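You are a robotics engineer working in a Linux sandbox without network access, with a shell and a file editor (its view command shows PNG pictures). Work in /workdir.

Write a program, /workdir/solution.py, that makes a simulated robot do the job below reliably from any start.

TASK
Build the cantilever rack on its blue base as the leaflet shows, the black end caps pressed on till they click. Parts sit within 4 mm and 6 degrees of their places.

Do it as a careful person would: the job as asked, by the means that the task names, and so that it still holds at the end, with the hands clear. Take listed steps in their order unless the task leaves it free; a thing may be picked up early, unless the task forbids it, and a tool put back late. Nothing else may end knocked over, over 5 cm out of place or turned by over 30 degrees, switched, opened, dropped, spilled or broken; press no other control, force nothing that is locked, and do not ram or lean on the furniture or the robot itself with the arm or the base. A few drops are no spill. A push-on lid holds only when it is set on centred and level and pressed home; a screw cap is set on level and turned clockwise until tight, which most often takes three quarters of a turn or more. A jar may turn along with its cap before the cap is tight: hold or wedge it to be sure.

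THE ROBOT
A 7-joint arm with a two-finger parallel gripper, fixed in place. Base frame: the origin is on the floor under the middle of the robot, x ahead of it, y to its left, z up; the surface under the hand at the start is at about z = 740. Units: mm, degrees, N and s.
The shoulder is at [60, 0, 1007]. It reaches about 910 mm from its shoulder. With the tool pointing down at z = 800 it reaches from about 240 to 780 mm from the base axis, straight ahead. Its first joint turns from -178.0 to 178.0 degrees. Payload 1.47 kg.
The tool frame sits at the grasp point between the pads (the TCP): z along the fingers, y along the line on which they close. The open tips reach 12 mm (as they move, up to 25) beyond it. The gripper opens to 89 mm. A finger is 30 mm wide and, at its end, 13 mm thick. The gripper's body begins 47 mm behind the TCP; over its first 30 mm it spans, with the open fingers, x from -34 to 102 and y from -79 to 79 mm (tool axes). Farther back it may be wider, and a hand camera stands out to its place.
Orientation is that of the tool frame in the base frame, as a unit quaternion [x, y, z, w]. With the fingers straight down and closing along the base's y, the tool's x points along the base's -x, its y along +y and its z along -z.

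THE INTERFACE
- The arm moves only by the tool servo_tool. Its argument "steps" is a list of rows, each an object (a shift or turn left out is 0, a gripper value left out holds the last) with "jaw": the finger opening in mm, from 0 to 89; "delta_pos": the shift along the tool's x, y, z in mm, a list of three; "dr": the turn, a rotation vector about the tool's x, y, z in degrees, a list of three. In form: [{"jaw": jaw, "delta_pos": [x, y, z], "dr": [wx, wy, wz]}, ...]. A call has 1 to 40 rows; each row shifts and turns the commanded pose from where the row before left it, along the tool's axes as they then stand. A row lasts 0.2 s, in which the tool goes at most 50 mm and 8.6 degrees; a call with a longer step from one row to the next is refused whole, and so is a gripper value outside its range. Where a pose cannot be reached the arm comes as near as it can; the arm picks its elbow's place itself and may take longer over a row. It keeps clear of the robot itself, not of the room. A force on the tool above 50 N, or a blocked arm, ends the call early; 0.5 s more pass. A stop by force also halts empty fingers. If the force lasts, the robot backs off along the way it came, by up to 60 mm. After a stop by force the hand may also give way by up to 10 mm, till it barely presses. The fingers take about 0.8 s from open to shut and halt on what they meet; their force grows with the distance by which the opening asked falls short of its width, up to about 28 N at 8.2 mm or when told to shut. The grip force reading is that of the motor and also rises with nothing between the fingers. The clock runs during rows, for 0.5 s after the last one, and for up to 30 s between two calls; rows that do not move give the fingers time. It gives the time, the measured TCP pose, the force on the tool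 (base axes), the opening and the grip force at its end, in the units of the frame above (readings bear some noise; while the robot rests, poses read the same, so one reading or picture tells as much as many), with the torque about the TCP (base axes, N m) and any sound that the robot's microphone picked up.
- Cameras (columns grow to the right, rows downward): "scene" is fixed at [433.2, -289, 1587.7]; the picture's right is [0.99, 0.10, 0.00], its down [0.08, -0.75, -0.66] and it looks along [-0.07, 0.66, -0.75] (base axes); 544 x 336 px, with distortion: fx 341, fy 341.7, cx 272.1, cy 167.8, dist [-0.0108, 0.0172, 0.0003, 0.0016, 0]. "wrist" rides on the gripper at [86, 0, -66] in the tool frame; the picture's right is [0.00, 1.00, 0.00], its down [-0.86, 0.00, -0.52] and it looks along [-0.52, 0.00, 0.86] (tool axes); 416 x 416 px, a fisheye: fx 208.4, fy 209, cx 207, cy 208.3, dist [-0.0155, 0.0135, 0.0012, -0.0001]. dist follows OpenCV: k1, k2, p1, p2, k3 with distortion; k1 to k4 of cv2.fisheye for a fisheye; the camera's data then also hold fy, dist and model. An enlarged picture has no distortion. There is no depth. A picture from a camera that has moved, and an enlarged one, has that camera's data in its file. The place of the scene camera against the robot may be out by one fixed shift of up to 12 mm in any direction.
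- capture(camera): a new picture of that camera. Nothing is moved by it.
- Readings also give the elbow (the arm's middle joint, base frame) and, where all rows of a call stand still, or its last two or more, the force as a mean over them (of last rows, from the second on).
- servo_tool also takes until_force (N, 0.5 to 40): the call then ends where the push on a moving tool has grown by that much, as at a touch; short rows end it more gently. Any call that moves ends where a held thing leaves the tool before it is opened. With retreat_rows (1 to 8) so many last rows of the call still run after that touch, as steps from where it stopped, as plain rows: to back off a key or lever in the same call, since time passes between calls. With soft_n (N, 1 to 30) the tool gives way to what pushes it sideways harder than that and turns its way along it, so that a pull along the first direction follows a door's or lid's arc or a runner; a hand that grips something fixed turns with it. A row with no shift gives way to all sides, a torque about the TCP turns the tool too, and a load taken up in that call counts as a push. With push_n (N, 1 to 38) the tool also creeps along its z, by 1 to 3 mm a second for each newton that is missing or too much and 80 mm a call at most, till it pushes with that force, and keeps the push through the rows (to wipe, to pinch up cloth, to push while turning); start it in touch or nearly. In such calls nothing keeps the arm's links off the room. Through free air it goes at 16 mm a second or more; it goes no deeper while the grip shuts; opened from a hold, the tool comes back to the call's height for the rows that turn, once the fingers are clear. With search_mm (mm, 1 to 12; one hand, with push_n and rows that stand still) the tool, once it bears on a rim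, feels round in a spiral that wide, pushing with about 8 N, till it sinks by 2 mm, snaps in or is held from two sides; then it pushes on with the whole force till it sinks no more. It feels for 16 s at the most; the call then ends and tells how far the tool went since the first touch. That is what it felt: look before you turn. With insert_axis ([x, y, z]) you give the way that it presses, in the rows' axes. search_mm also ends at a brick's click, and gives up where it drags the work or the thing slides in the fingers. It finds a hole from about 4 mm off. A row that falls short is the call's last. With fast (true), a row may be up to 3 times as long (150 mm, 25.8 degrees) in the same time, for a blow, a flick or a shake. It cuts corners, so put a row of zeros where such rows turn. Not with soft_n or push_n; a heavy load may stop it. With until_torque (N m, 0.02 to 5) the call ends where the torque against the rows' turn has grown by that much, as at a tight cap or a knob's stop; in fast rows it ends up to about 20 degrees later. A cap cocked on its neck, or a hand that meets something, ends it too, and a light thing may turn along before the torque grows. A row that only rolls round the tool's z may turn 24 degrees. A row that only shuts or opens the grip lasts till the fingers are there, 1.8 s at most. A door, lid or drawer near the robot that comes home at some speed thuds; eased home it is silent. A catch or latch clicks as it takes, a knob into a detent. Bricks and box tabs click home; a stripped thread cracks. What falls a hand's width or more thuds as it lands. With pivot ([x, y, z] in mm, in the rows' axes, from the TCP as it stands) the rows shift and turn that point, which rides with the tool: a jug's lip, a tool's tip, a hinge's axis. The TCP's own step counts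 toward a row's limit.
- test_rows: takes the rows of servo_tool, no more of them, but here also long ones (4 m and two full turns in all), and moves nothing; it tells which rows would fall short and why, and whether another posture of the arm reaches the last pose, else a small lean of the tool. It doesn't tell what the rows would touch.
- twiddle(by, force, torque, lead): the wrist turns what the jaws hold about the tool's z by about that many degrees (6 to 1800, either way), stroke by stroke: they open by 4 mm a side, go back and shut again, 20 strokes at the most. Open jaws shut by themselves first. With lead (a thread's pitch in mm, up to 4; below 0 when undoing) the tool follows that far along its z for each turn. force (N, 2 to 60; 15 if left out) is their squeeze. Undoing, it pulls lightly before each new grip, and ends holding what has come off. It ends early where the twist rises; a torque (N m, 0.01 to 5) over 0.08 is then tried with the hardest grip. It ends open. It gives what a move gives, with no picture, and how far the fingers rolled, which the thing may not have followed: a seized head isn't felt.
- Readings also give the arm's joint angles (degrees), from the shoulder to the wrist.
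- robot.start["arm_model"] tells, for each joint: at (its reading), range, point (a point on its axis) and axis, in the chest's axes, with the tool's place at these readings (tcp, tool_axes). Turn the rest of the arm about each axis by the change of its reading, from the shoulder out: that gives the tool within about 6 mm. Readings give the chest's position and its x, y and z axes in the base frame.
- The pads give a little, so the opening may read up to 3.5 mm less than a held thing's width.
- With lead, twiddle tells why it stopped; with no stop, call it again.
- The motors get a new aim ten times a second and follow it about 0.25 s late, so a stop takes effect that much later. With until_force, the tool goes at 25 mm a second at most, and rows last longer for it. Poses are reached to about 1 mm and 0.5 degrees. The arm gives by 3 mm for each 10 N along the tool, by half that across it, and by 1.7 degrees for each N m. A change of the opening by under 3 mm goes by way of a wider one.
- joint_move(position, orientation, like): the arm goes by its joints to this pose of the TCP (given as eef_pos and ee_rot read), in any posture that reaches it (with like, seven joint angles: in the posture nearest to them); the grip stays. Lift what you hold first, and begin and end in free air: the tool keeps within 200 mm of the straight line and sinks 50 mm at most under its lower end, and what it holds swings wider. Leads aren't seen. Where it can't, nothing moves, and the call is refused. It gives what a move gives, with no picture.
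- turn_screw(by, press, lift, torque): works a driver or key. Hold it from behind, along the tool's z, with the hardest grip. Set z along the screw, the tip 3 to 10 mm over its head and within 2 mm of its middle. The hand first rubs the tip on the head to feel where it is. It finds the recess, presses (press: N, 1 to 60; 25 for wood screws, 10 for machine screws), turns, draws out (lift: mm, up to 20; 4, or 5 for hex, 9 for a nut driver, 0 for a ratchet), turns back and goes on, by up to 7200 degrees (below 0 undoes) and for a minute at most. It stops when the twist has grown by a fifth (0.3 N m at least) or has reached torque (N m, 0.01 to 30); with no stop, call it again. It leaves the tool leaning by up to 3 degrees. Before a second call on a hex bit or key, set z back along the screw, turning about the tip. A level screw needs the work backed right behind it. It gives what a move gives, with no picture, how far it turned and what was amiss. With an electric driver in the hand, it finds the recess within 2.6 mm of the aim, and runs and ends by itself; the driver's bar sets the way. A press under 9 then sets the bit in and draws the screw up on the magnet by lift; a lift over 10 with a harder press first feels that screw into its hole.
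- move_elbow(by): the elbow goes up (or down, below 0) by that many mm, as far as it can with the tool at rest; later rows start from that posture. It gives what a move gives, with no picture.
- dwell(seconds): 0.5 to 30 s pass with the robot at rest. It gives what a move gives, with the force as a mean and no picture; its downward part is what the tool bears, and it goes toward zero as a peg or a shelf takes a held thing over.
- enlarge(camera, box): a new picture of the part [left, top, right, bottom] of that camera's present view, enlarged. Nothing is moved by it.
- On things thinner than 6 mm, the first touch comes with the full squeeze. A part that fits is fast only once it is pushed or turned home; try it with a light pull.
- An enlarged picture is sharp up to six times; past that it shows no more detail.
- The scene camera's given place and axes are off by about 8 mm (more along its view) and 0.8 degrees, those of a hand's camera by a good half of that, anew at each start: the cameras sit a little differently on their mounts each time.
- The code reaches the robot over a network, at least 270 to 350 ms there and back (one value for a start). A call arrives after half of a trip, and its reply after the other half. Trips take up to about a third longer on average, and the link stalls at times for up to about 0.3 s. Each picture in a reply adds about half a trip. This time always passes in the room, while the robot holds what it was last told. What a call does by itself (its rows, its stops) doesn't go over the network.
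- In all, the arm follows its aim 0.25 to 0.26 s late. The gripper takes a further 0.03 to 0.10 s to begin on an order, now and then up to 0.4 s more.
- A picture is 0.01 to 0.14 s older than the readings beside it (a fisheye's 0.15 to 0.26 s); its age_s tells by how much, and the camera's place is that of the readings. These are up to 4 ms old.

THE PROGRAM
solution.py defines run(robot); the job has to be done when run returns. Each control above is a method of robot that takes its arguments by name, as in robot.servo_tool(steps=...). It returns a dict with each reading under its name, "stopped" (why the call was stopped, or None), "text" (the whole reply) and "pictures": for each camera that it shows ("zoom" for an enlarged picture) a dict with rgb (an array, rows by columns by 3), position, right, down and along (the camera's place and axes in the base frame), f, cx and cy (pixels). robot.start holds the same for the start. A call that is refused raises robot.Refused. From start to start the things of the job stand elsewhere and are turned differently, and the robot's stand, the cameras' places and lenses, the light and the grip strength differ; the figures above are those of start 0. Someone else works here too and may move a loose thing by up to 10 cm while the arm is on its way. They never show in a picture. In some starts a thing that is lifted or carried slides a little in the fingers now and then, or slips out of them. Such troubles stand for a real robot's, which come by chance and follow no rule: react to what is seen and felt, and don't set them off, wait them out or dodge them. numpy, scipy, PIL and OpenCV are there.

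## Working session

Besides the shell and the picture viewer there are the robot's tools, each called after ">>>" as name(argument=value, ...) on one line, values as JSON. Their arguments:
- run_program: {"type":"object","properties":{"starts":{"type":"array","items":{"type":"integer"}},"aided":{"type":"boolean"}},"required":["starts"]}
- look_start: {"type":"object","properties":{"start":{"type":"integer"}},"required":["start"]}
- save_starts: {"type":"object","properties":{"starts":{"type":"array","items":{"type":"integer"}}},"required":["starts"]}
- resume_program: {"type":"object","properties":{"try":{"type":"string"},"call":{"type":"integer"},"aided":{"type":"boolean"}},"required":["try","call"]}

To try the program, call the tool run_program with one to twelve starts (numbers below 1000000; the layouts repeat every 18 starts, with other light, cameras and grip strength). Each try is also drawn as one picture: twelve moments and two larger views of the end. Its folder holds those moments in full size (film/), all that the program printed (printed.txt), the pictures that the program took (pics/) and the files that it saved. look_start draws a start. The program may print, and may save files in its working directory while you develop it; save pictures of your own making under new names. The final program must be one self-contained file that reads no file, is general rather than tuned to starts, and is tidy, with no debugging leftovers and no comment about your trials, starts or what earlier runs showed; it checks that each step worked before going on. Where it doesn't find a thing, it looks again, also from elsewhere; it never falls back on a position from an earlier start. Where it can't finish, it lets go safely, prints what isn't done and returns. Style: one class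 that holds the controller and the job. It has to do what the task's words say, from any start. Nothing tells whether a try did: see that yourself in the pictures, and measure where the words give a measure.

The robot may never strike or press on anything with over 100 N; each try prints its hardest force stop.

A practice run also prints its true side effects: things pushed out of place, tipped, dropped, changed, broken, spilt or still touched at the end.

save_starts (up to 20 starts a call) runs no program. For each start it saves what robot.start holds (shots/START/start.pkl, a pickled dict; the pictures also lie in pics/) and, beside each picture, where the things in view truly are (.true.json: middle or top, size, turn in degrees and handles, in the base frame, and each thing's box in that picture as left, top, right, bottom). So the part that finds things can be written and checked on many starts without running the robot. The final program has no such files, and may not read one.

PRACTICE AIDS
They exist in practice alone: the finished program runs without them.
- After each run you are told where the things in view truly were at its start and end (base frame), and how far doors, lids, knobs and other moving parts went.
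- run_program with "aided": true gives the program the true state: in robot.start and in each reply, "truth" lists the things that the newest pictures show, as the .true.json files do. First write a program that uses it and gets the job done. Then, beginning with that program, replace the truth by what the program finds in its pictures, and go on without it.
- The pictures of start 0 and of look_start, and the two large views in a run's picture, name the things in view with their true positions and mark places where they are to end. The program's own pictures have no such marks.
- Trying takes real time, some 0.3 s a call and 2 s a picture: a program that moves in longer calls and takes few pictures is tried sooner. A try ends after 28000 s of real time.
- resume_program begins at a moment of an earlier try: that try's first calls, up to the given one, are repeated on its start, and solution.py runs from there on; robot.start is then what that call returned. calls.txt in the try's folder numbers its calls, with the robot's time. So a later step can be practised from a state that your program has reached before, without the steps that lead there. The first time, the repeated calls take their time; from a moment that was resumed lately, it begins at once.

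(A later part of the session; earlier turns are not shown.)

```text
700 861s ODD {'stops so far': '1, the hardest at 50 N'}
701 862s ODD {'stops so far': '1, the hardest at 50 N'}
702 863s ODD {'stops so far': '1, the hardest at 50 N'}
703 864s ODD {'stops so far': '1, the hardest at 50 N'}
705 865s ODD {'stops so far': '1, the hardest at 50 N'}
706 866s ODD {'stops so far': '1, the hardest at 50 N'}
707 867s ODD {'stops so far': '1, the hardest at 50 N'}
708 867s ODD {'stops so far': '1, the hardest at 50 N'}
710 869s ODD {'stops so far': '1, the hardest at 50 N'}
711 869s ODD {'stops so far': '1, the hardest at 50 N'}
713 872s ODD {'stops so far': '1, the hardest at 50 N'}
714 872s ODD {'stops so far': '1, the hardest at 50 N'}
715 873s ODD {'stops so far': '1, the hardest at 50 N'}
716 873s ODD {'stops so far': '1, the hardest at 50 N'}
717 875s ODD {'stops so far': '1, the hardest at 50 N'}
718 876s ODD {'stops so far': '1, the hardest at 50 N'}
719 877s ODD {'stops so far': '1, the hardest at 50 N'}
721 880s ODD {'stops so far': '1, the hardest at 50 N'}
722 881s ODD {'stops so far': '1, the hardest at 50 N'}
723 882s ODD {'stops so far': '1, the hardest at 50 N'}
725 885s ODD {'stops so far': '1, the hardest at 50 N'}
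726 885s ODD {'stops so far': '1, the hardest at 50 N'}
727 888s ODD {'stops so far': '1, the hardest at 50 N'}
728 890s ODD {'stops so far': '1, the hardest at 50 N'}
729 891s ODD {'stops so far': '1, the hardest at 50 N'}
730 891s ODD {'stops so far': '1, the hardest at 50 N'}
732 893s ODD {'stops so far': '1, the hardest at 50 N'}
733 895s ODD {'stops so far': '1, the hardest at 50 N'}
734 895s ODD {'stops so far': '1, the hardest at 50 N'}
735 896s ODD {'stops so far': '1, the hardest at 50 N'}
737 898s ODD {'stops so far': '1, the hardest at 50 N'}
738 898s ODD {'stops so far': '1, the hardest at 50 N'}
740 901s ODD {'stops so far': '1, the hardest at 50 N'}
741 901s ODD {'stops so far': '1, the hardest at 50 N'}
742 902s ODD {'stops so far': '1, the hardest at 50 N'}
743 904s ODD {'stops so far': '1, the hardest at 50 N'}
744 905s ODD {'stops so far': '1, the hardest at 50 N'}
745 906s ODD {'stops so far': '1, the hardest at 50 N'}
747 908s ODD {'stops so far': '1, the hardest at 50 N'}
748 909s ODD {'stops so far': '1, the hardest at 50 N'}
749 911s ODD {'stops so far': '1, the hardest at 50 N'}
750 912s ODD {'stops so far': '1, the hardest at 50 N'}
752 914s ODD {'stops so far': '1, the hardest at 50 N'}
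753 915s ODD {'stops so far': '1, the hardest at 50 N'}
754 917s ODD {'stops so far': '1, the hardest at 50 N'}
755 918s ODD {'stops so far': '1, the hardest at 50 N'}
756 919s ODD {'stops so far': '1, the hardest at 50 N'}
757 920s ODD {'stops so far': '1, the hardest at 50 N'}
759 921s ODD {'stops so far': '1, the hardest at 50 N'}
760 922s ODD {'stops so far': '1, the hardest at 50 N'}
761 922s ODD {'stops so far': '1, the hardest at 50 N'}
762 923s ODD {'stops so far': '1, the hardest at 50 N'}
764 924s ODD {'stops so far': '1, the hardest at 50 N'}
765 924s ODD {'stops so far': '1, the hardest at 50 N'}
767 927s ODD {'stops so far': '1, the hardest at 50 N'}
768 927s ODD {'stops so far': '1, the hardest at 50 N'}
769 928s ODD {'stops so far': '1, the hardest at 50 N'}
770 929s ODD {'stops so far': '1, the hardest at 50 N'}
771 931s ODD {'stops so far': '1, the hardest at 50 N'}
772 931s ODD {'stops so far': '1, the hardest at 50 N'}
774 935s ODD {'stops so far': '1, the hardest at 50 N'}
775 936s ODD {'stops so far': '1, the hardest at 50 N'}
776 937s ODD {'stops so far': '1, the hardest at 50 N'}
778 939s ODD {'stops so far': '1, the hardest at 50 N'}
779 940s ODD {'stops so far': '1, the hardest at 50 N'}
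780 942s ODD {'heard': 'snap', 'stops so far': '1, the hardest at 50 N'}
781 943s ODD {'stops so far': '1, the hardest at 50 N'}
782 944s ODD {'stops so far': '1, the hardest at 50 N'}
783 944s ODD {'stops so far': '1, the hardest at 50 N'}
785 946s ODD {'stops so far': '1, the hardest at 50 N'}
786 947s ODD {'stops so far': '1, the hardest at 50 N'}
787 948s ODD {'stops so far': '1, the hardest at 50 N'}
788 948s ODD {'stops so far': '1, the hardest at 50 N'}
790 950s ODD {'stops so far': '1, the hardest at 50 N'}
791 951s ODD {'stops so far': '1, the hardest at 50 N'}
793 953s ODD {'stops so far': '1, the hardest at 50 N'}
794 954s ODD {'stops so far': '1, the hardest at 50 N'}
795 955s ODD {'stops so far': '1, the hardest at 50 N'}
796 956s ODD {'stops so far': '1, the hardest at 50 N'}
797 957s ODD {'stops so far': '1, the hardest at 50 N'}
798 958s ODD {'stops so far': '1, the hardest at 50 N'}
800 961s ODD {'stops so far': '1, the hardest at 50 N'}
801 962s ODD {'stops so far': '1, the hardest at 50 N'}
802 963s ODD {'stops so far': '1, the hardest at 50 N'}
804 966s ODD {'stops so far': '1, the hardest at 50 N'}
805 966s ODD {'stops so far': '1, the hardest at 50 N'}
806 967s ODD {'stops so far': '1, the hardest at 50 N'}
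807 969s ODD {'heard': 'snap', 'stops so far': '1, the hardest at 50 N'}
808 971s ODD {'stops so far': '1, the hardest at 50 N'}
809 972s ODD {'stops so far': '1, the hardest at 50 N'}
810 972s ODD {'stops so far': '1, the hardest at 50 N'}
812 975s ODD {'stops so far': '1, the hardest at 50 N'}
813 975s ODD {'stops so far': '1, the hardest at 50 N'}
815 977s ODD {'stops so far': '1, the hardest at 50 N'}
816 978s ODD {'stops so far': '1, the hardest at 50 N'}
818 980s ODD {'stops so far': '1, the hardest at 50 N'}
819 980s ODD {'stops so far': '1, the hardest at 50 N'}
820 981s ODD {'stops so far': '1, the hardest at 50 N'}
821 982s inspect [1 0.4 0.1 0 -0 -0] 0.77 True T[1 1.5 0.3] tilt 0/0
821 982s END []
822 983s ODD {'stops so far': '1, the hardest at 50 N'}
823 983s ODD {'stops so far': '1, the hardest at 50 N'}
```

```bash
cd /workdir; ls; ls dev dev/src; wc -l dev/src/*.py; ls runs | tail -20; cat dev/spy.py
```

```text
dev
pics
runs
shots
solution.py
start0
dev:
__pycache__
base.py
build.py
cl.py
dbg.py
devrun.py
dv.py
ed.py
gt
gt.py
gt_old
hand_data.py
hcases.py
hmatch.py
hshow.py
lay.py
lg.sh
lr.sh
meas.py
mksol.py
mont.py
moves.py
ortho.py
plot.py
rack.py
rp.py
samp.py
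show.py
slips.py
sol_build.py
sol_full.py
spy.py
src
src_ctx4
src_ctx6
st.py
t1.py
t10.py
t11.py
t12.py
t13.py
t14.py
t15.py
t16.py
t17.py
t18.py
t19.py
t2.py
t20.py
t21.py
t22.py
t3.py
t4.py
t5.py
t6.py
t7.py
t8.py
t9.py
t_arm.py
t_cap.py
t_flat.py
t_ik.py
t_plan.py
t_see.py
t_view.py
top.py
tr.py
why.py

dev/src:
a_geometry.py
b_shapes.py
c_robot.py
d_vision.py
e_grasps.py
f_class.py
g_see.py
h_move.py
i_plan.py
j_act.py
k_job.py
   140 dev/src/a_geometry.py
    85 dev/src/b_shapes.py
   125 dev/src/c_robot.py
   271 dev/src/d_vision.py
   147 dev/src/e_grasps.py
    33 dev/src/f_class.py
   338 dev/src/g_see.py
   235 dev/src/h_move.py
   247 dev/src/i_plan.py
   285 dev/src/j_act.py
   324 dev/src/k_job.py
  2230 total
016_start81
016_start86
016_start90
017_start103
017_start105
017_start107
017_start108
018_start0
019_start111
019_start112
019_start118
019_start121
020_start117
020_start123
020_start126
020_start136
021_start149
021_start150
021_start152
021_start153
"""Recording proxy for development runs."""
import pickle,time,traceback,numpy as np
KNOWN={'hardest press of base, trunk or arm so far','stopped','text','time','eef_pos','ee_rot','force','moment','finger_gap','gripper_force','joint angles','elbow',"joints allow a turn about the tool's z of",'chest position','chest axes','pictures','mean force','the tool went since the first touch'}
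class Spy:
    def __init__(s,robot):
        s._r=robot; s.note=print; s.b=None; s.Refused=robot.Refused; s.start=dict(robot.start); s.start.pop('truth',None); s.log=[]; s.pics=[]; s.gap=robot.start.get('finger_gap',88); s.truth=robot.start.get('truth'); s.t0=time.time(); s.c0=time.process_time()
    def __getattr__(s,name):
        def f(**k):
            if s.pics and 'things' not in s.pics[-1] and s.b: s.pics[-1].update(things=[(t.kind,t.pose.copy(),t is s.b.held,bool(t.slot)) for t in s.b.things],mount=s.b.mount,grey=s.b.greys[-1])
            try: r=getattr(s._r,name)(**k)
            except s.Refused as e:
                s.log.append(dict(call=name,args=k,refused=str(e))); s.note('REFUSED',len(s.log),name,str(e)[:80],np.round(k.get('like',0))); raise
            r=dict(r); t=r.pop('truth',None); s.truth=t or s.truth; s.gap=r.get('finger_gap',s.gap)
            s.log.append(dict({a:b for a,b in r.items() if a!='pictures'},call=name,args=k,truth=t))
            odd=[k for k in r if k not in KNOWN and not k.startswith('stopped in row') and 'of its own' not in k]
            if odd: s.note('ODD',{k:r[k] for k in odd})
            if name=='enlarge': s.pics.append(dict(r['pictures']['zoom'],gap=s.gap,call=len(s.log),truth=t))
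            return r
        return f
    def save(s): pickle.dump((s.pics,s.log),open('data.pkl','wb'))
```

```bash
cd /workdir/dev; sed -i "s/KNOWN={'hardest press/KNOWN={'stops so far','hardest press/" spy.py; cat src/a_geometry.py src/b_shapes.py src/c_robot.py
```

```text
"""Build the cantilever rack on its base, in the order of the leaflet.

The wrist camera finds every part, holder and obstacle by fitting its known shape to the pictures. Each
part is then gripped in a way that suits its place in the rack (it is set down and gripped anew where it
lies badly), measured in the fingers, and fed into its place by sight and feel.

Lengths are in mm, angles in degrees and forces in N. A pose is a 4 x 4 matrix; so is a box, which maps the
cube from -1 to 1 to the space that it fills.
"""
from itertools import product
from types import SimpleNamespace

import cv2
import numpy as np
from scipy.linalg import block_diag
from scipy.sparse.csgraph import dijkstra
from scipy.spatial import ConvexHull
from scipy.spatial.transform import Rotation

TABLE_Z = 740.0
SHOULDER = np.array([60.0, 0.0, 1007.0])
UP = np.array([0.0, 0.0, 1.0])
CORNERS = np.array(list(product((-1.0, 1.0), repeat=3)))


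# ---------------------------------------------------------------- poses and boxes

def frame(rotation=np.eye(3), position=(0, 0, 0)):
    pose = np.eye(4)
    pose[:3, :3], pose[:3, 3] = rotation, position
    return pose


def shift(x=0.0, y=0.0, z=0.0):
    return frame(position=(x, y, z))


def turn(x=0.0, y=0.0, z=0.0):
    """The pose that turns by this rotation vector."""
    return frame(cv2.Rodrigues(np.radians([x, y, z], dtype=float))[0])


def inverse(pose):
    return np.linalg.inv(pose)


def moved(pose, points):
    return points @ np.swapaxes(pose[..., :3, :3], -1, -2) + pose[..., None, :3, 3]


def unit(vectors):
    return vectors / (np.linalg.norm(vectors, axis=-1, keepdims=True) + 1e-9)


def difference(a, b):
    """The shift and the rotation vector that take pose a to pose b, in the axes of a."""
    step = inverse(a) @ b
    return np.r_[step[:3, 3], Rotation.from_matrix(step[:3, :3]).as_rotvec(degrees=True)]


def stepped(pose, step):
    return pose @ shift(*step[:3]) @ turn(*step[3:])


def levelled(pose):
    """The same place and heading, flat on the table."""
    return shift(*pose[:2, 3], TABLE_Z) @ turn(z=np.degrees(np.arctan2(pose[1, 0], pose[0, 0])))


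def azimuth(point):
    return np.degrees(np.arctan2(point[..., 1] - SHOULDER[1], point[..., 0] - SHOULDER[0]))


def radius(point):
    return np.linalg.norm(point[..., :2] - SHOULDER[:2], axis=-1)


def box(x, y, z):
    """The box that spans these ranges; a single number stands for a range about zero."""
    spans = np.array([(-s, s) if np.isscalar(s) else s for s in (x, y, z)], float)
    return frame(np.diag(np.ptp(spans, axis=1) / 2), spans.mean(1))


def halves(boxes):
    return np.linalg.norm(boxes[..., :3, :3], axis=-2)


def box_distance(points, boxes):
    """How far each point is from each box (points by boxes); below zero inside."""
    size = halves(boxes)
    axes = boxes[:, :3, :3] / size[:, None]
    local = points @ axes.transpose(1, 0, 2).reshape(3, -1)
    out = np.abs(local.reshape(len(points), -1, 3) - np.einsum('mi,mij->mj', boxes[:, :3, 3], axes)) - size
    return np.linalg.norm(np.maximum(out, 0), axis=2) + np.minimum(out.max(2), 0)


def box_gaps(first, second):
    """The gap between the boxes of each pair, by separating axes; below zero where they overlap."""
    a, b = halves(first), halves(second)
    axes = np.swapaxes(first[:, :3, :3] / a[:, None], 1, 2)
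    r = axes @ (second[:, :3, :3] / b[:, None])
    t = np.einsum('nij,nj->ni', axes, second[:, :3, 3] - first[:, :3, 3])
    q = np.abs(r)
    gap = np.maximum((np.abs(t) - a - np.einsum('nij,nj->ni', q, b)).max(1),
                     (np.abs(np.einsum('ni,nij->nj', t, r)) - b - np.einsum('ni,nij->nj', a, q)).max(1))
    after, before = [1, 2, 0], [2, 0, 1]
    across = (np.abs(t[:, before, None] * r[:, after] - t[:, after, None] * r[:, before])
              - a[:, after, None] * q[:, before] - a[:, before, None] * q[:, after]
              - b[:, None, after] * q[:, :, before] - b[:, None, before] * q[:, :, after])
    length = np.sqrt(np.maximum(1 - r * r, 1e-9))
    return np.maximum(gap, np.where(length > 0.05, across / length, -np.inf).max((1, 2)))


def clearance(bodies, obstacles, enough):
    """The least gap between each body (a row of boxes) and the obstacles, or enough if it is wider."""
    result = np.full(len(bodies), float(enough))
    if len(bodies) == 0 or len(obstacles) == 0:
        return result
    flat = bodies.reshape(-1, 4, 4)
    centres, reach = flat[:, :3, 3], np.linalg.norm(halves(flat), axis=1) + enough
    low, high = (centres - reach[:, None]).min(0), (centres + reach[:, None]).max(0)
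    extent = np.abs(obstacles[:, :3, :3]).sum(2)
    obstacles = obstacles[((obstacles[:, :3, 3] + extent > low) & (obstacles[:, :3, 3] - extent < high)).all(1)]
    for start in range(0, len(flat) if len(obstacles) else 0, 4000):
        some = slice(start, start + 4000)
        i, j = np.nonzero(box_distance(centres[some], obstacles) < reach[some, None])
        np.minimum.at(result, (i + start) // bodies.shape[1], box_gaps(flat[i + start], obstacles[j]))
    return result


def ray_hits(origin, targets, boxes):
    """How far the ray towards each target goes before it enters each box (targets by boxes)."""
    local = inverse(boxes).astype(np.float32)
    start = local[:, :3, :3] @ origin.astype(np.float32) + local[:, :3, 3]
    pace = local[:, :3, :3] @ unit(targets - origin).T.astype(np.float32)
    pace[np.abs(pace) < 1e-9] = 1e-9
    middle, half = -start[..., None] / pace, 1 / np.abs(pace)
    enter, leave = (middle - half).max(1), (middle + half).min(1)
    return np.where((enter < leave) & (enter > 0), enter, np.inf).T


# ---------------------------------------------------------------- the things of the job

GREY, BLUE, GREEN, ORANGE, YELLOW, BLACK, WOOD, OTHER, PRINT, HIDDEN, CLAIMED = range(11)


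def piece(colour, x, y, z, bevel=(0, 0), rounding=0.0, circular=False):
    """A convex piece: a box or an upright cylinder, with rounded edges or a bevel below and above."""
    bounds = box(x, y, z)
    size = halves(bounds) - rounding
    angles = np.arange(12) * np.pi / 6
    ring = 1.02 * np.c_[np.cos(angles), np.sin(angles)] if circular else CORNERS[::2, :2]
    levels = {(-size[2], bevel[0]), (bevel[0] - size[2], 0), (size[2] - bevel[1], 0), (size[2], bevel[1])}
    vertices = np.vstack([np.c_[ring * (size[:2] - inset), np.full(len(ring), h)] for h, inset in levels])
    return SimpleNamespace(colour=colour, box=bounds, rounding=rounding, vertices=vertices + bounds[:3, 3])


def shape(pieces, spacing, count=1, blunt=0.05):
    """Points along the edges, on the faces and inside of a thing, by which it is matched to pictures."""
    boxes = np.array([p.box for p in pieces])
    edges, faces = [], []
    random = np.random.default_rng(0)
    for number, part in enumerate(pieces):
        hull = ConvexHull(part.vertices)
        for corners, neighbours, plane in zip(hull.points[hull.simplices], hull.neighbors, hull.equations):
            area = np.linalg.norm(np.cross(corners[1] - corners[0], corners[2] - corners[0])) / 2
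            mix = random.dirichlet((1, 1, 1), int(np.ceil(area / (1.5 * spacing) ** 2)))
            faces += [np.r_[m @ corners, plane[:3], area / len(mix), number] for m in mix]
            for k, other in enumerate(hull.equations[neighbours]):
                if plane[:3] @ other[:3] < 0.999 and tuple(plane) < tuple(other):
                    a, b = corners[k - 1], corners[k - 2]
                    n = max(1, round(np.linalg.norm(b - a) / spacing))
                    edges += [np.r_[a + (b - a) * (i + 0.5) / n, unit(b - a), plane[:3], other[:3], number]
                              for i in range(n)]
    edges, faces = np.array(edges), np.array(faces)
    colours = np.array([p.colour for p in pieces])
    volumes = halves(boxes).prod(1) * (colours == colours[0])
    owners = random.choice(len(pieces), 400, p=volumes ** 0.7 / (volumes ** 0.7).sum())
    inside = moved(boxes[owners], random.uniform(-0.7, 0.7, (400, 1, 3)))[:, 0]
    corners = moved(boxes, CORNERS).reshape(-1, 3)
    return SimpleNamespace(
        count=count, blunt=blunt, boxes=boxes, colours=colours, corners=corners, inside=inside,
        vertices=np.vstack([p.vertices for p in pieces]), rounding=np.array([p.rounding for p in pieces]),
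        centre=volumes @ boxes[:, :3, 3] / volumes.sum(), reach=np.linalg.norm(corners, axis=1).max(),
        edge=edges[:, :3], tangent=edges[:, 3:6], sides=edges[:, 6:12].reshape(-1, 2, 3),
        edge_piece=edges[:, 12].astype(int),
        face=faces[:, :3], normal=faces[:, 3:6], area=faces[:, 6], face_piece=faces[:, 7].astype(int))


SPIGOTS = (-90, 90)
FRONT_POCKETS = (-80, -2, 76)
BACK_POCKETS = (-60, 40)
SHAPES = {
    'base': shape([piece(BLUE, (x - 16, x + 16), 80, (0, 22), rounding=1.5) for x in SPIGOTS]
                  + [piece(BLUE, 76, (y - 12.5, y + 12.5), (0, 21.3), rounding=1.5) for y in (-50, 50)]
                  + [piece(GREY, (x - 10, x + 10), (40, 60), (22, 62), bevel=(0, 2)) for x in SPIGOTS], 7),
    'upright': shape([piece(BLUE, 12.5, 12.5, 120)]
                     + [piece(GREY, 12, (-23, -12.5), (z - 26, z)) for z in FRONT_POCKETS]
                     + [piece(GREY, 12, (12.5, 23), (z - 26, z)) for z in BACK_POCKETS], 5, count=2),
    'tie': shape([piece(GREEN, 100, 7.5, (5.5, 20.5))]
                 + [piece(GREEN, (x - 8, x + 8), (-7.5, -1.5), (-20.5, 5.5), bevel=(1.5, 0)) for x in SPIGOTS],
                 4, count=2, blunt=0.24),
    'arm': shape([piece(ORANGE, 10, (-49, 49), (3, 23)),
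                  piece(ORANGE, 8, (43, 49), (-23, 3), bevel=(1.5, 0))], 3, count=6, blunt=0.17),
    'pin': shape([piece(YELLOW, 7, 7, (-3, 19), bevel=(0, 1.5), circular=True),
                  piece(YELLOW, 4, 4, (-19, -3), bevel=(1.5, 0), circular=True)], 2.5, count=6),
    'cap': shape([piece(BLACK, 12.5, 12.5, (-2.5, 9.5), bevel=(0, 2)),
                  piece(BLACK, 10, 10, (-9.5, -2.5), bevel=(1, 0))], 2.5, count=2),
    'arm holder': shape([piece(WOOD, 85, 135, (0, 8))]
                        + [piece(WOOD, 85, (y - 4, y + 4), (8, 36.5)) for y in (-77.2, -29.2, 57.8, 105.8)], 9),
    'tie holder': shape([piece(WOOD, 70, 48, (0, 8))]
                        + [piece(WOOD, (x - 5, x + 5), 48, (8, 27.5)) for x in (-55, 55)], 6),
    'upright holder': shape([piece(WOOD, 85, 45, (0, 18))]
                            + [piece(WOOD, (x - 9, x + 9), 9, (18, 36)) for x in (-42, 42)], 6),
    'pin holder': shape([piece(WOOD, 65, 45, (0, 22))], 6),
    'leaflet': shape([piece(PRINT, 210, (0, 297), (-3, 0))], 12),
}
LEAFLET_LEAN = shift(z=5) @ turn(x=60)
LEAFLET_PRINT = shift(10, -2)       # where the middle of the print lies against the sheet's foot
LEAFLET_BACK = inverse(LEAFLET_LEAN) @ np.array(
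    [box(210, (0, 190), (0, 3))] + [box(135, (30 * k + 10, 190), (0, 52 * k + 10)) for k in range(1, 5)])
RACK_ROOM = box(110, 85, (0, 270))
HOLDERS = ('arm holder', 'upright holder', 'tie holder', 'pin holder')
PARTS = ('upright', 'tie', 'arm', 'pin', 'cap')


# ---------------------------------------------------------------- the robot

JOINT_POINTS = np.array([[60, 0, 1007], [60, 0, 1007], [60, 0, 1300], [112.5, 0, 1300],
                         [35, 0, 1642.5], [35, 0, 1642.5], [-41, 0, 1739.5]])
TOOL_AT_ZERO = shift(-41, 0, 1889.25) @ turn(z=180)
JOINT_LOW = np.array([-175, -116, -175, -3, -175, -95, -175.0])
JOINT_HIGH = np.array([175, 118, 175, 171, 175, 178, 175.0])
LINKS = ((2, box((5, 165), 70, (1130, 1355))), (3, box((15, 162), (-120, 0), (1250, 1430))),
         (3, box((-12, 82), 47, (1350, 1530))), (4, box((-8, 78), (-108, 0), (1500, 1686))),
         (4, box((-8, 78), (0, 66), (1580, 1686))), (5, box((-84, 35), 48, (1595, 1712))))
POLE = box((-121, -69), (149, 201), (TABLE_Z, 1900))
COLUMN = box((-5, 125), 65, (TABLE_Z, 1070))
TABLE = box(600, 350, (0, 2 * TABLE_Z))
GROUND = box(1500, 1500, (TABLE_Z - 200, TABLE_Z))
CAMERA = shift(86.4, 0, -66.3) @ turn(y=-31.165) @ turn(z=90)
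HAND = np.array([box(25, 51, (-75, -47)), box(38, 50, (-155, -75)), box(6, 80, (-90, -45)),
                 box((-54, -30), 17, (-122, -85)), shift(91, 0, -83) @ turn(y=-31) @ box(12.5, 12.5, 12.5),
                 shift(57, 0, -110) @ turn(y=-33) @ box(30, 5, 5), box(52, 52, (-190, -155))])
WIDE_OPEN = 88.0


def fingertip(gap):
    """How far the fingers reach beyond the tool's origin at this opening."""
    return np.sqrt(55 ** 2 - (gap / 2 - 9) ** 2) - 29.7


def fingers(gap, stroke=0.0):
    """The boxes of both fingers in the tool's frame, from the tips back, as they shut by this stroke."""
    tip = max(fingertip(gap), fingertip(gap - stroke))
    steps = ((7.5, 10, 0), (12, 25, 10), (17, 42, 25), (31, 72, 42))
    return np.array([box(16, sorted((side * (gap - stroke) / 2, side * (gap / 2 + thick))), (tip - back, tip - front))
                     for thick, back, front in steps for side in (-1, 1)])


def link_poses(joints):
    """For each row of joint angles, how each of the seven links has moved from the zero posture."""
    angles = np.radians(joints)
    steps = np.tile(np.eye(4), (len(joints), 7, 1, 1))
    for k in range(7):
        i, j = (2, 0) if k % 2 else (0, 1)
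        steps[:, k, i, i] = steps[:, k, j, j] = np.cos(angles[:, k])
        steps[:, k, j, i] = np.sin(angles[:, k])
        steps[:, k, i, j] = -steps[:, k, j, i]
        steps[:, k, :3, 3] = JOINT_POINTS[k] - steps[:, k, :3, :3] @ JOINT_POINTS[k]
        if k:
            steps[:, k] = steps[:, k - 1] @ steps[:, k]
    return steps


def tool_poses(joints):
    return link_poses(joints)[:, 6] @ TOOL_AT_ZERO


def link_boxes(joints):
    links = link_poses(joints)
    return np.stack([links[:, k] @ bounds for k, bounds in LINKS], axis=1)


def solve_joints(targets, joints, rounds=14):
    """Joint angles for these tool poses near the given ones, and whether each pose is reached."""
    joints = np.array(joints, float)
    freedom = np.array([1, 1, 0.15, 1, 1, 1, 1])
    for _ in range(rounds):
        links = link_poses(joints)
        tool = links[:, 6] @ TOOL_AT_ZERO
        twist = np.cross(tool[:, :3, :3], targets[:, :3, :3], axis=1).sum(2) / 2
        error = np.c_[targets[:, :3, 3] - tool[:, :3, 3], 200 * twist]
        axes = np.stack([links[:, k, :3, 1 if k % 2 else 2] for k in range(7)], axis=1)
        pivots = np.einsum('nkij,kj->nki', links[:, :, :3, :3], JOINT_POINTS) + links[:, :, :3, 3]
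        jacobian = np.concatenate([np.cross(axes, tool[:, None, :3, 3] - pivots), 200 * axes], axis=2)
        jacobian *= freedom[:, None]
        square = np.swapaxes(jacobian, 1, 2) @ jacobian + 30 * np.eye(6)
        step = np.degrees(jacobian @ np.linalg.solve(square, error[..., None]))[..., 0] * freedom
        joints += step * np.minimum(1, 25 / (np.abs(step).max(1, keepdims=True) + 1e-9))
    error = tool_poses(joints) - targets
    joints[:, ::2] = (joints[:, ::2] + 180) % 360 - 180
    return joints, (np.abs(error[:, :3, 3]).max(1) < 0.5) & (np.abs(error[:, :3, :3]).max((1, 2)) < 0.005)


def first_guess(targets, swing):
    """Rough joint angles for tool poses, with the elbow swung aside."""
    joints = np.zeros((len(targets), 7))
    wrist = targets[:, :3, 3] - 247 * targets[:, :3, 2]
    offset = -76 * unit(np.cross(targets[:, :3, 2], turn(z=90)[:3, :3].dot((wrist - SHOULDER).T).T))
    for _ in range(3):
        centre = wrist - offset
        span = np.clip(np.linalg.norm(centre - SHOULDER, axis=1), 120, 640)
        joints[:, 3] = 180 - np.degrees(np.arccos((297.7 ** 2 + 351.2 ** 2 - span ** 2) / (2 * 297.7 * 351.2))) + 22.9
        joints[:, [0, 1, 4, 5, 6]], joints[:, 2] = 0, swing
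        reach = moved(link_poses(joints)[:, 3], JOINT_POINTS[4:5])[:, 0] - SHOULDER
        rise = np.clip((centre[:, 2] - SHOULDER[2]) / np.hypot(reach[:, 0], reach[:, 2]), -1, 1)
        joints[:, 1] = np.degrees(np.arccos(rise) - np.arctan2(reach[:, 0], reach[:, 2]))
        joints[:, 0] = azimuth(centre) - azimuth(moved(link_poses(joints)[:, 3], JOINT_POINTS[4:5])[:, 0])
        r = np.swapaxes(link_poses(joints)[:, 3, :3, :3], 1, 2) @ targets[:, :3, :3] @ TOOL_AT_ZERO[:3, :3].T
        joints[:, 4] = np.degrees(np.arctan2(r[:, 1, 2], r[:, 0, 2]))
        joints[:, 5] = np.degrees(np.arccos(np.clip(r[:, 2, 2], -1, 1)))
        joints[:, 6] = np.degrees(np.arctan2(r[:, 2, 1], -r[:, 2, 0]))
        offset = -76 * link_poses(joints)[:, 5, :3, 0]
    return joints


def awkwardness(joints):
    """A cost for postures near the joints' limits or near a straight elbow or wrist; infinite too near."""
    spare = np.minimum(joints - JOINT_LOW, JOINT_HIGH - joints).min(1)
    cost = (np.maximum(30 - spare, 0) / 12) ** 2 + (np.maximum(55 - joints[:, 3], 0) / 15) ** 2
    cost += (np.maximum(22 - joints[:, 5], 0) / 12) ** 2 + (joints[:, 2] / 45) ** 2
    cost += (np.maximum(-35 - joints[:, 1], 0) / 15) ** 2 + (joints[:, 4] / 150) ** 2
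    return np.where((spare > 7) & (joints[:, 3] > 30) & (joints[:, 5] > 4), cost, np.inf)


def postures(targets):
    """The most comfortable joint angles for each tool pose, and their cost."""
    best, cost = np.zeros((len(targets), 7)), np.full(len(targets), np.inf)
    reachable = np.linalg.norm(targets[:, :3, 3] - 247 * targets[:, :3, 2] - SHOULDER, axis=1) < 725
    for swing in (0, 20, -20, 40, -40, 60, -60):
        todo = np.flatnonzero(reachable & (cost > 0.5 + (swing / 45) ** 2))
        if len(todo):
            joints, reached = solve_joints(targets[todo], first_guess(targets[todo], swing), 10)
            price = np.where(reached, awkwardness(joints), np.inf)
            price += np.maximum(45 - clearance(link_boxes(joints), POLE[None], 45), 0) / 5
            better = price < cost[todo]
            best[todo[better]], cost[todo[better]] = joints[better], price[better]
    return best, cost
```

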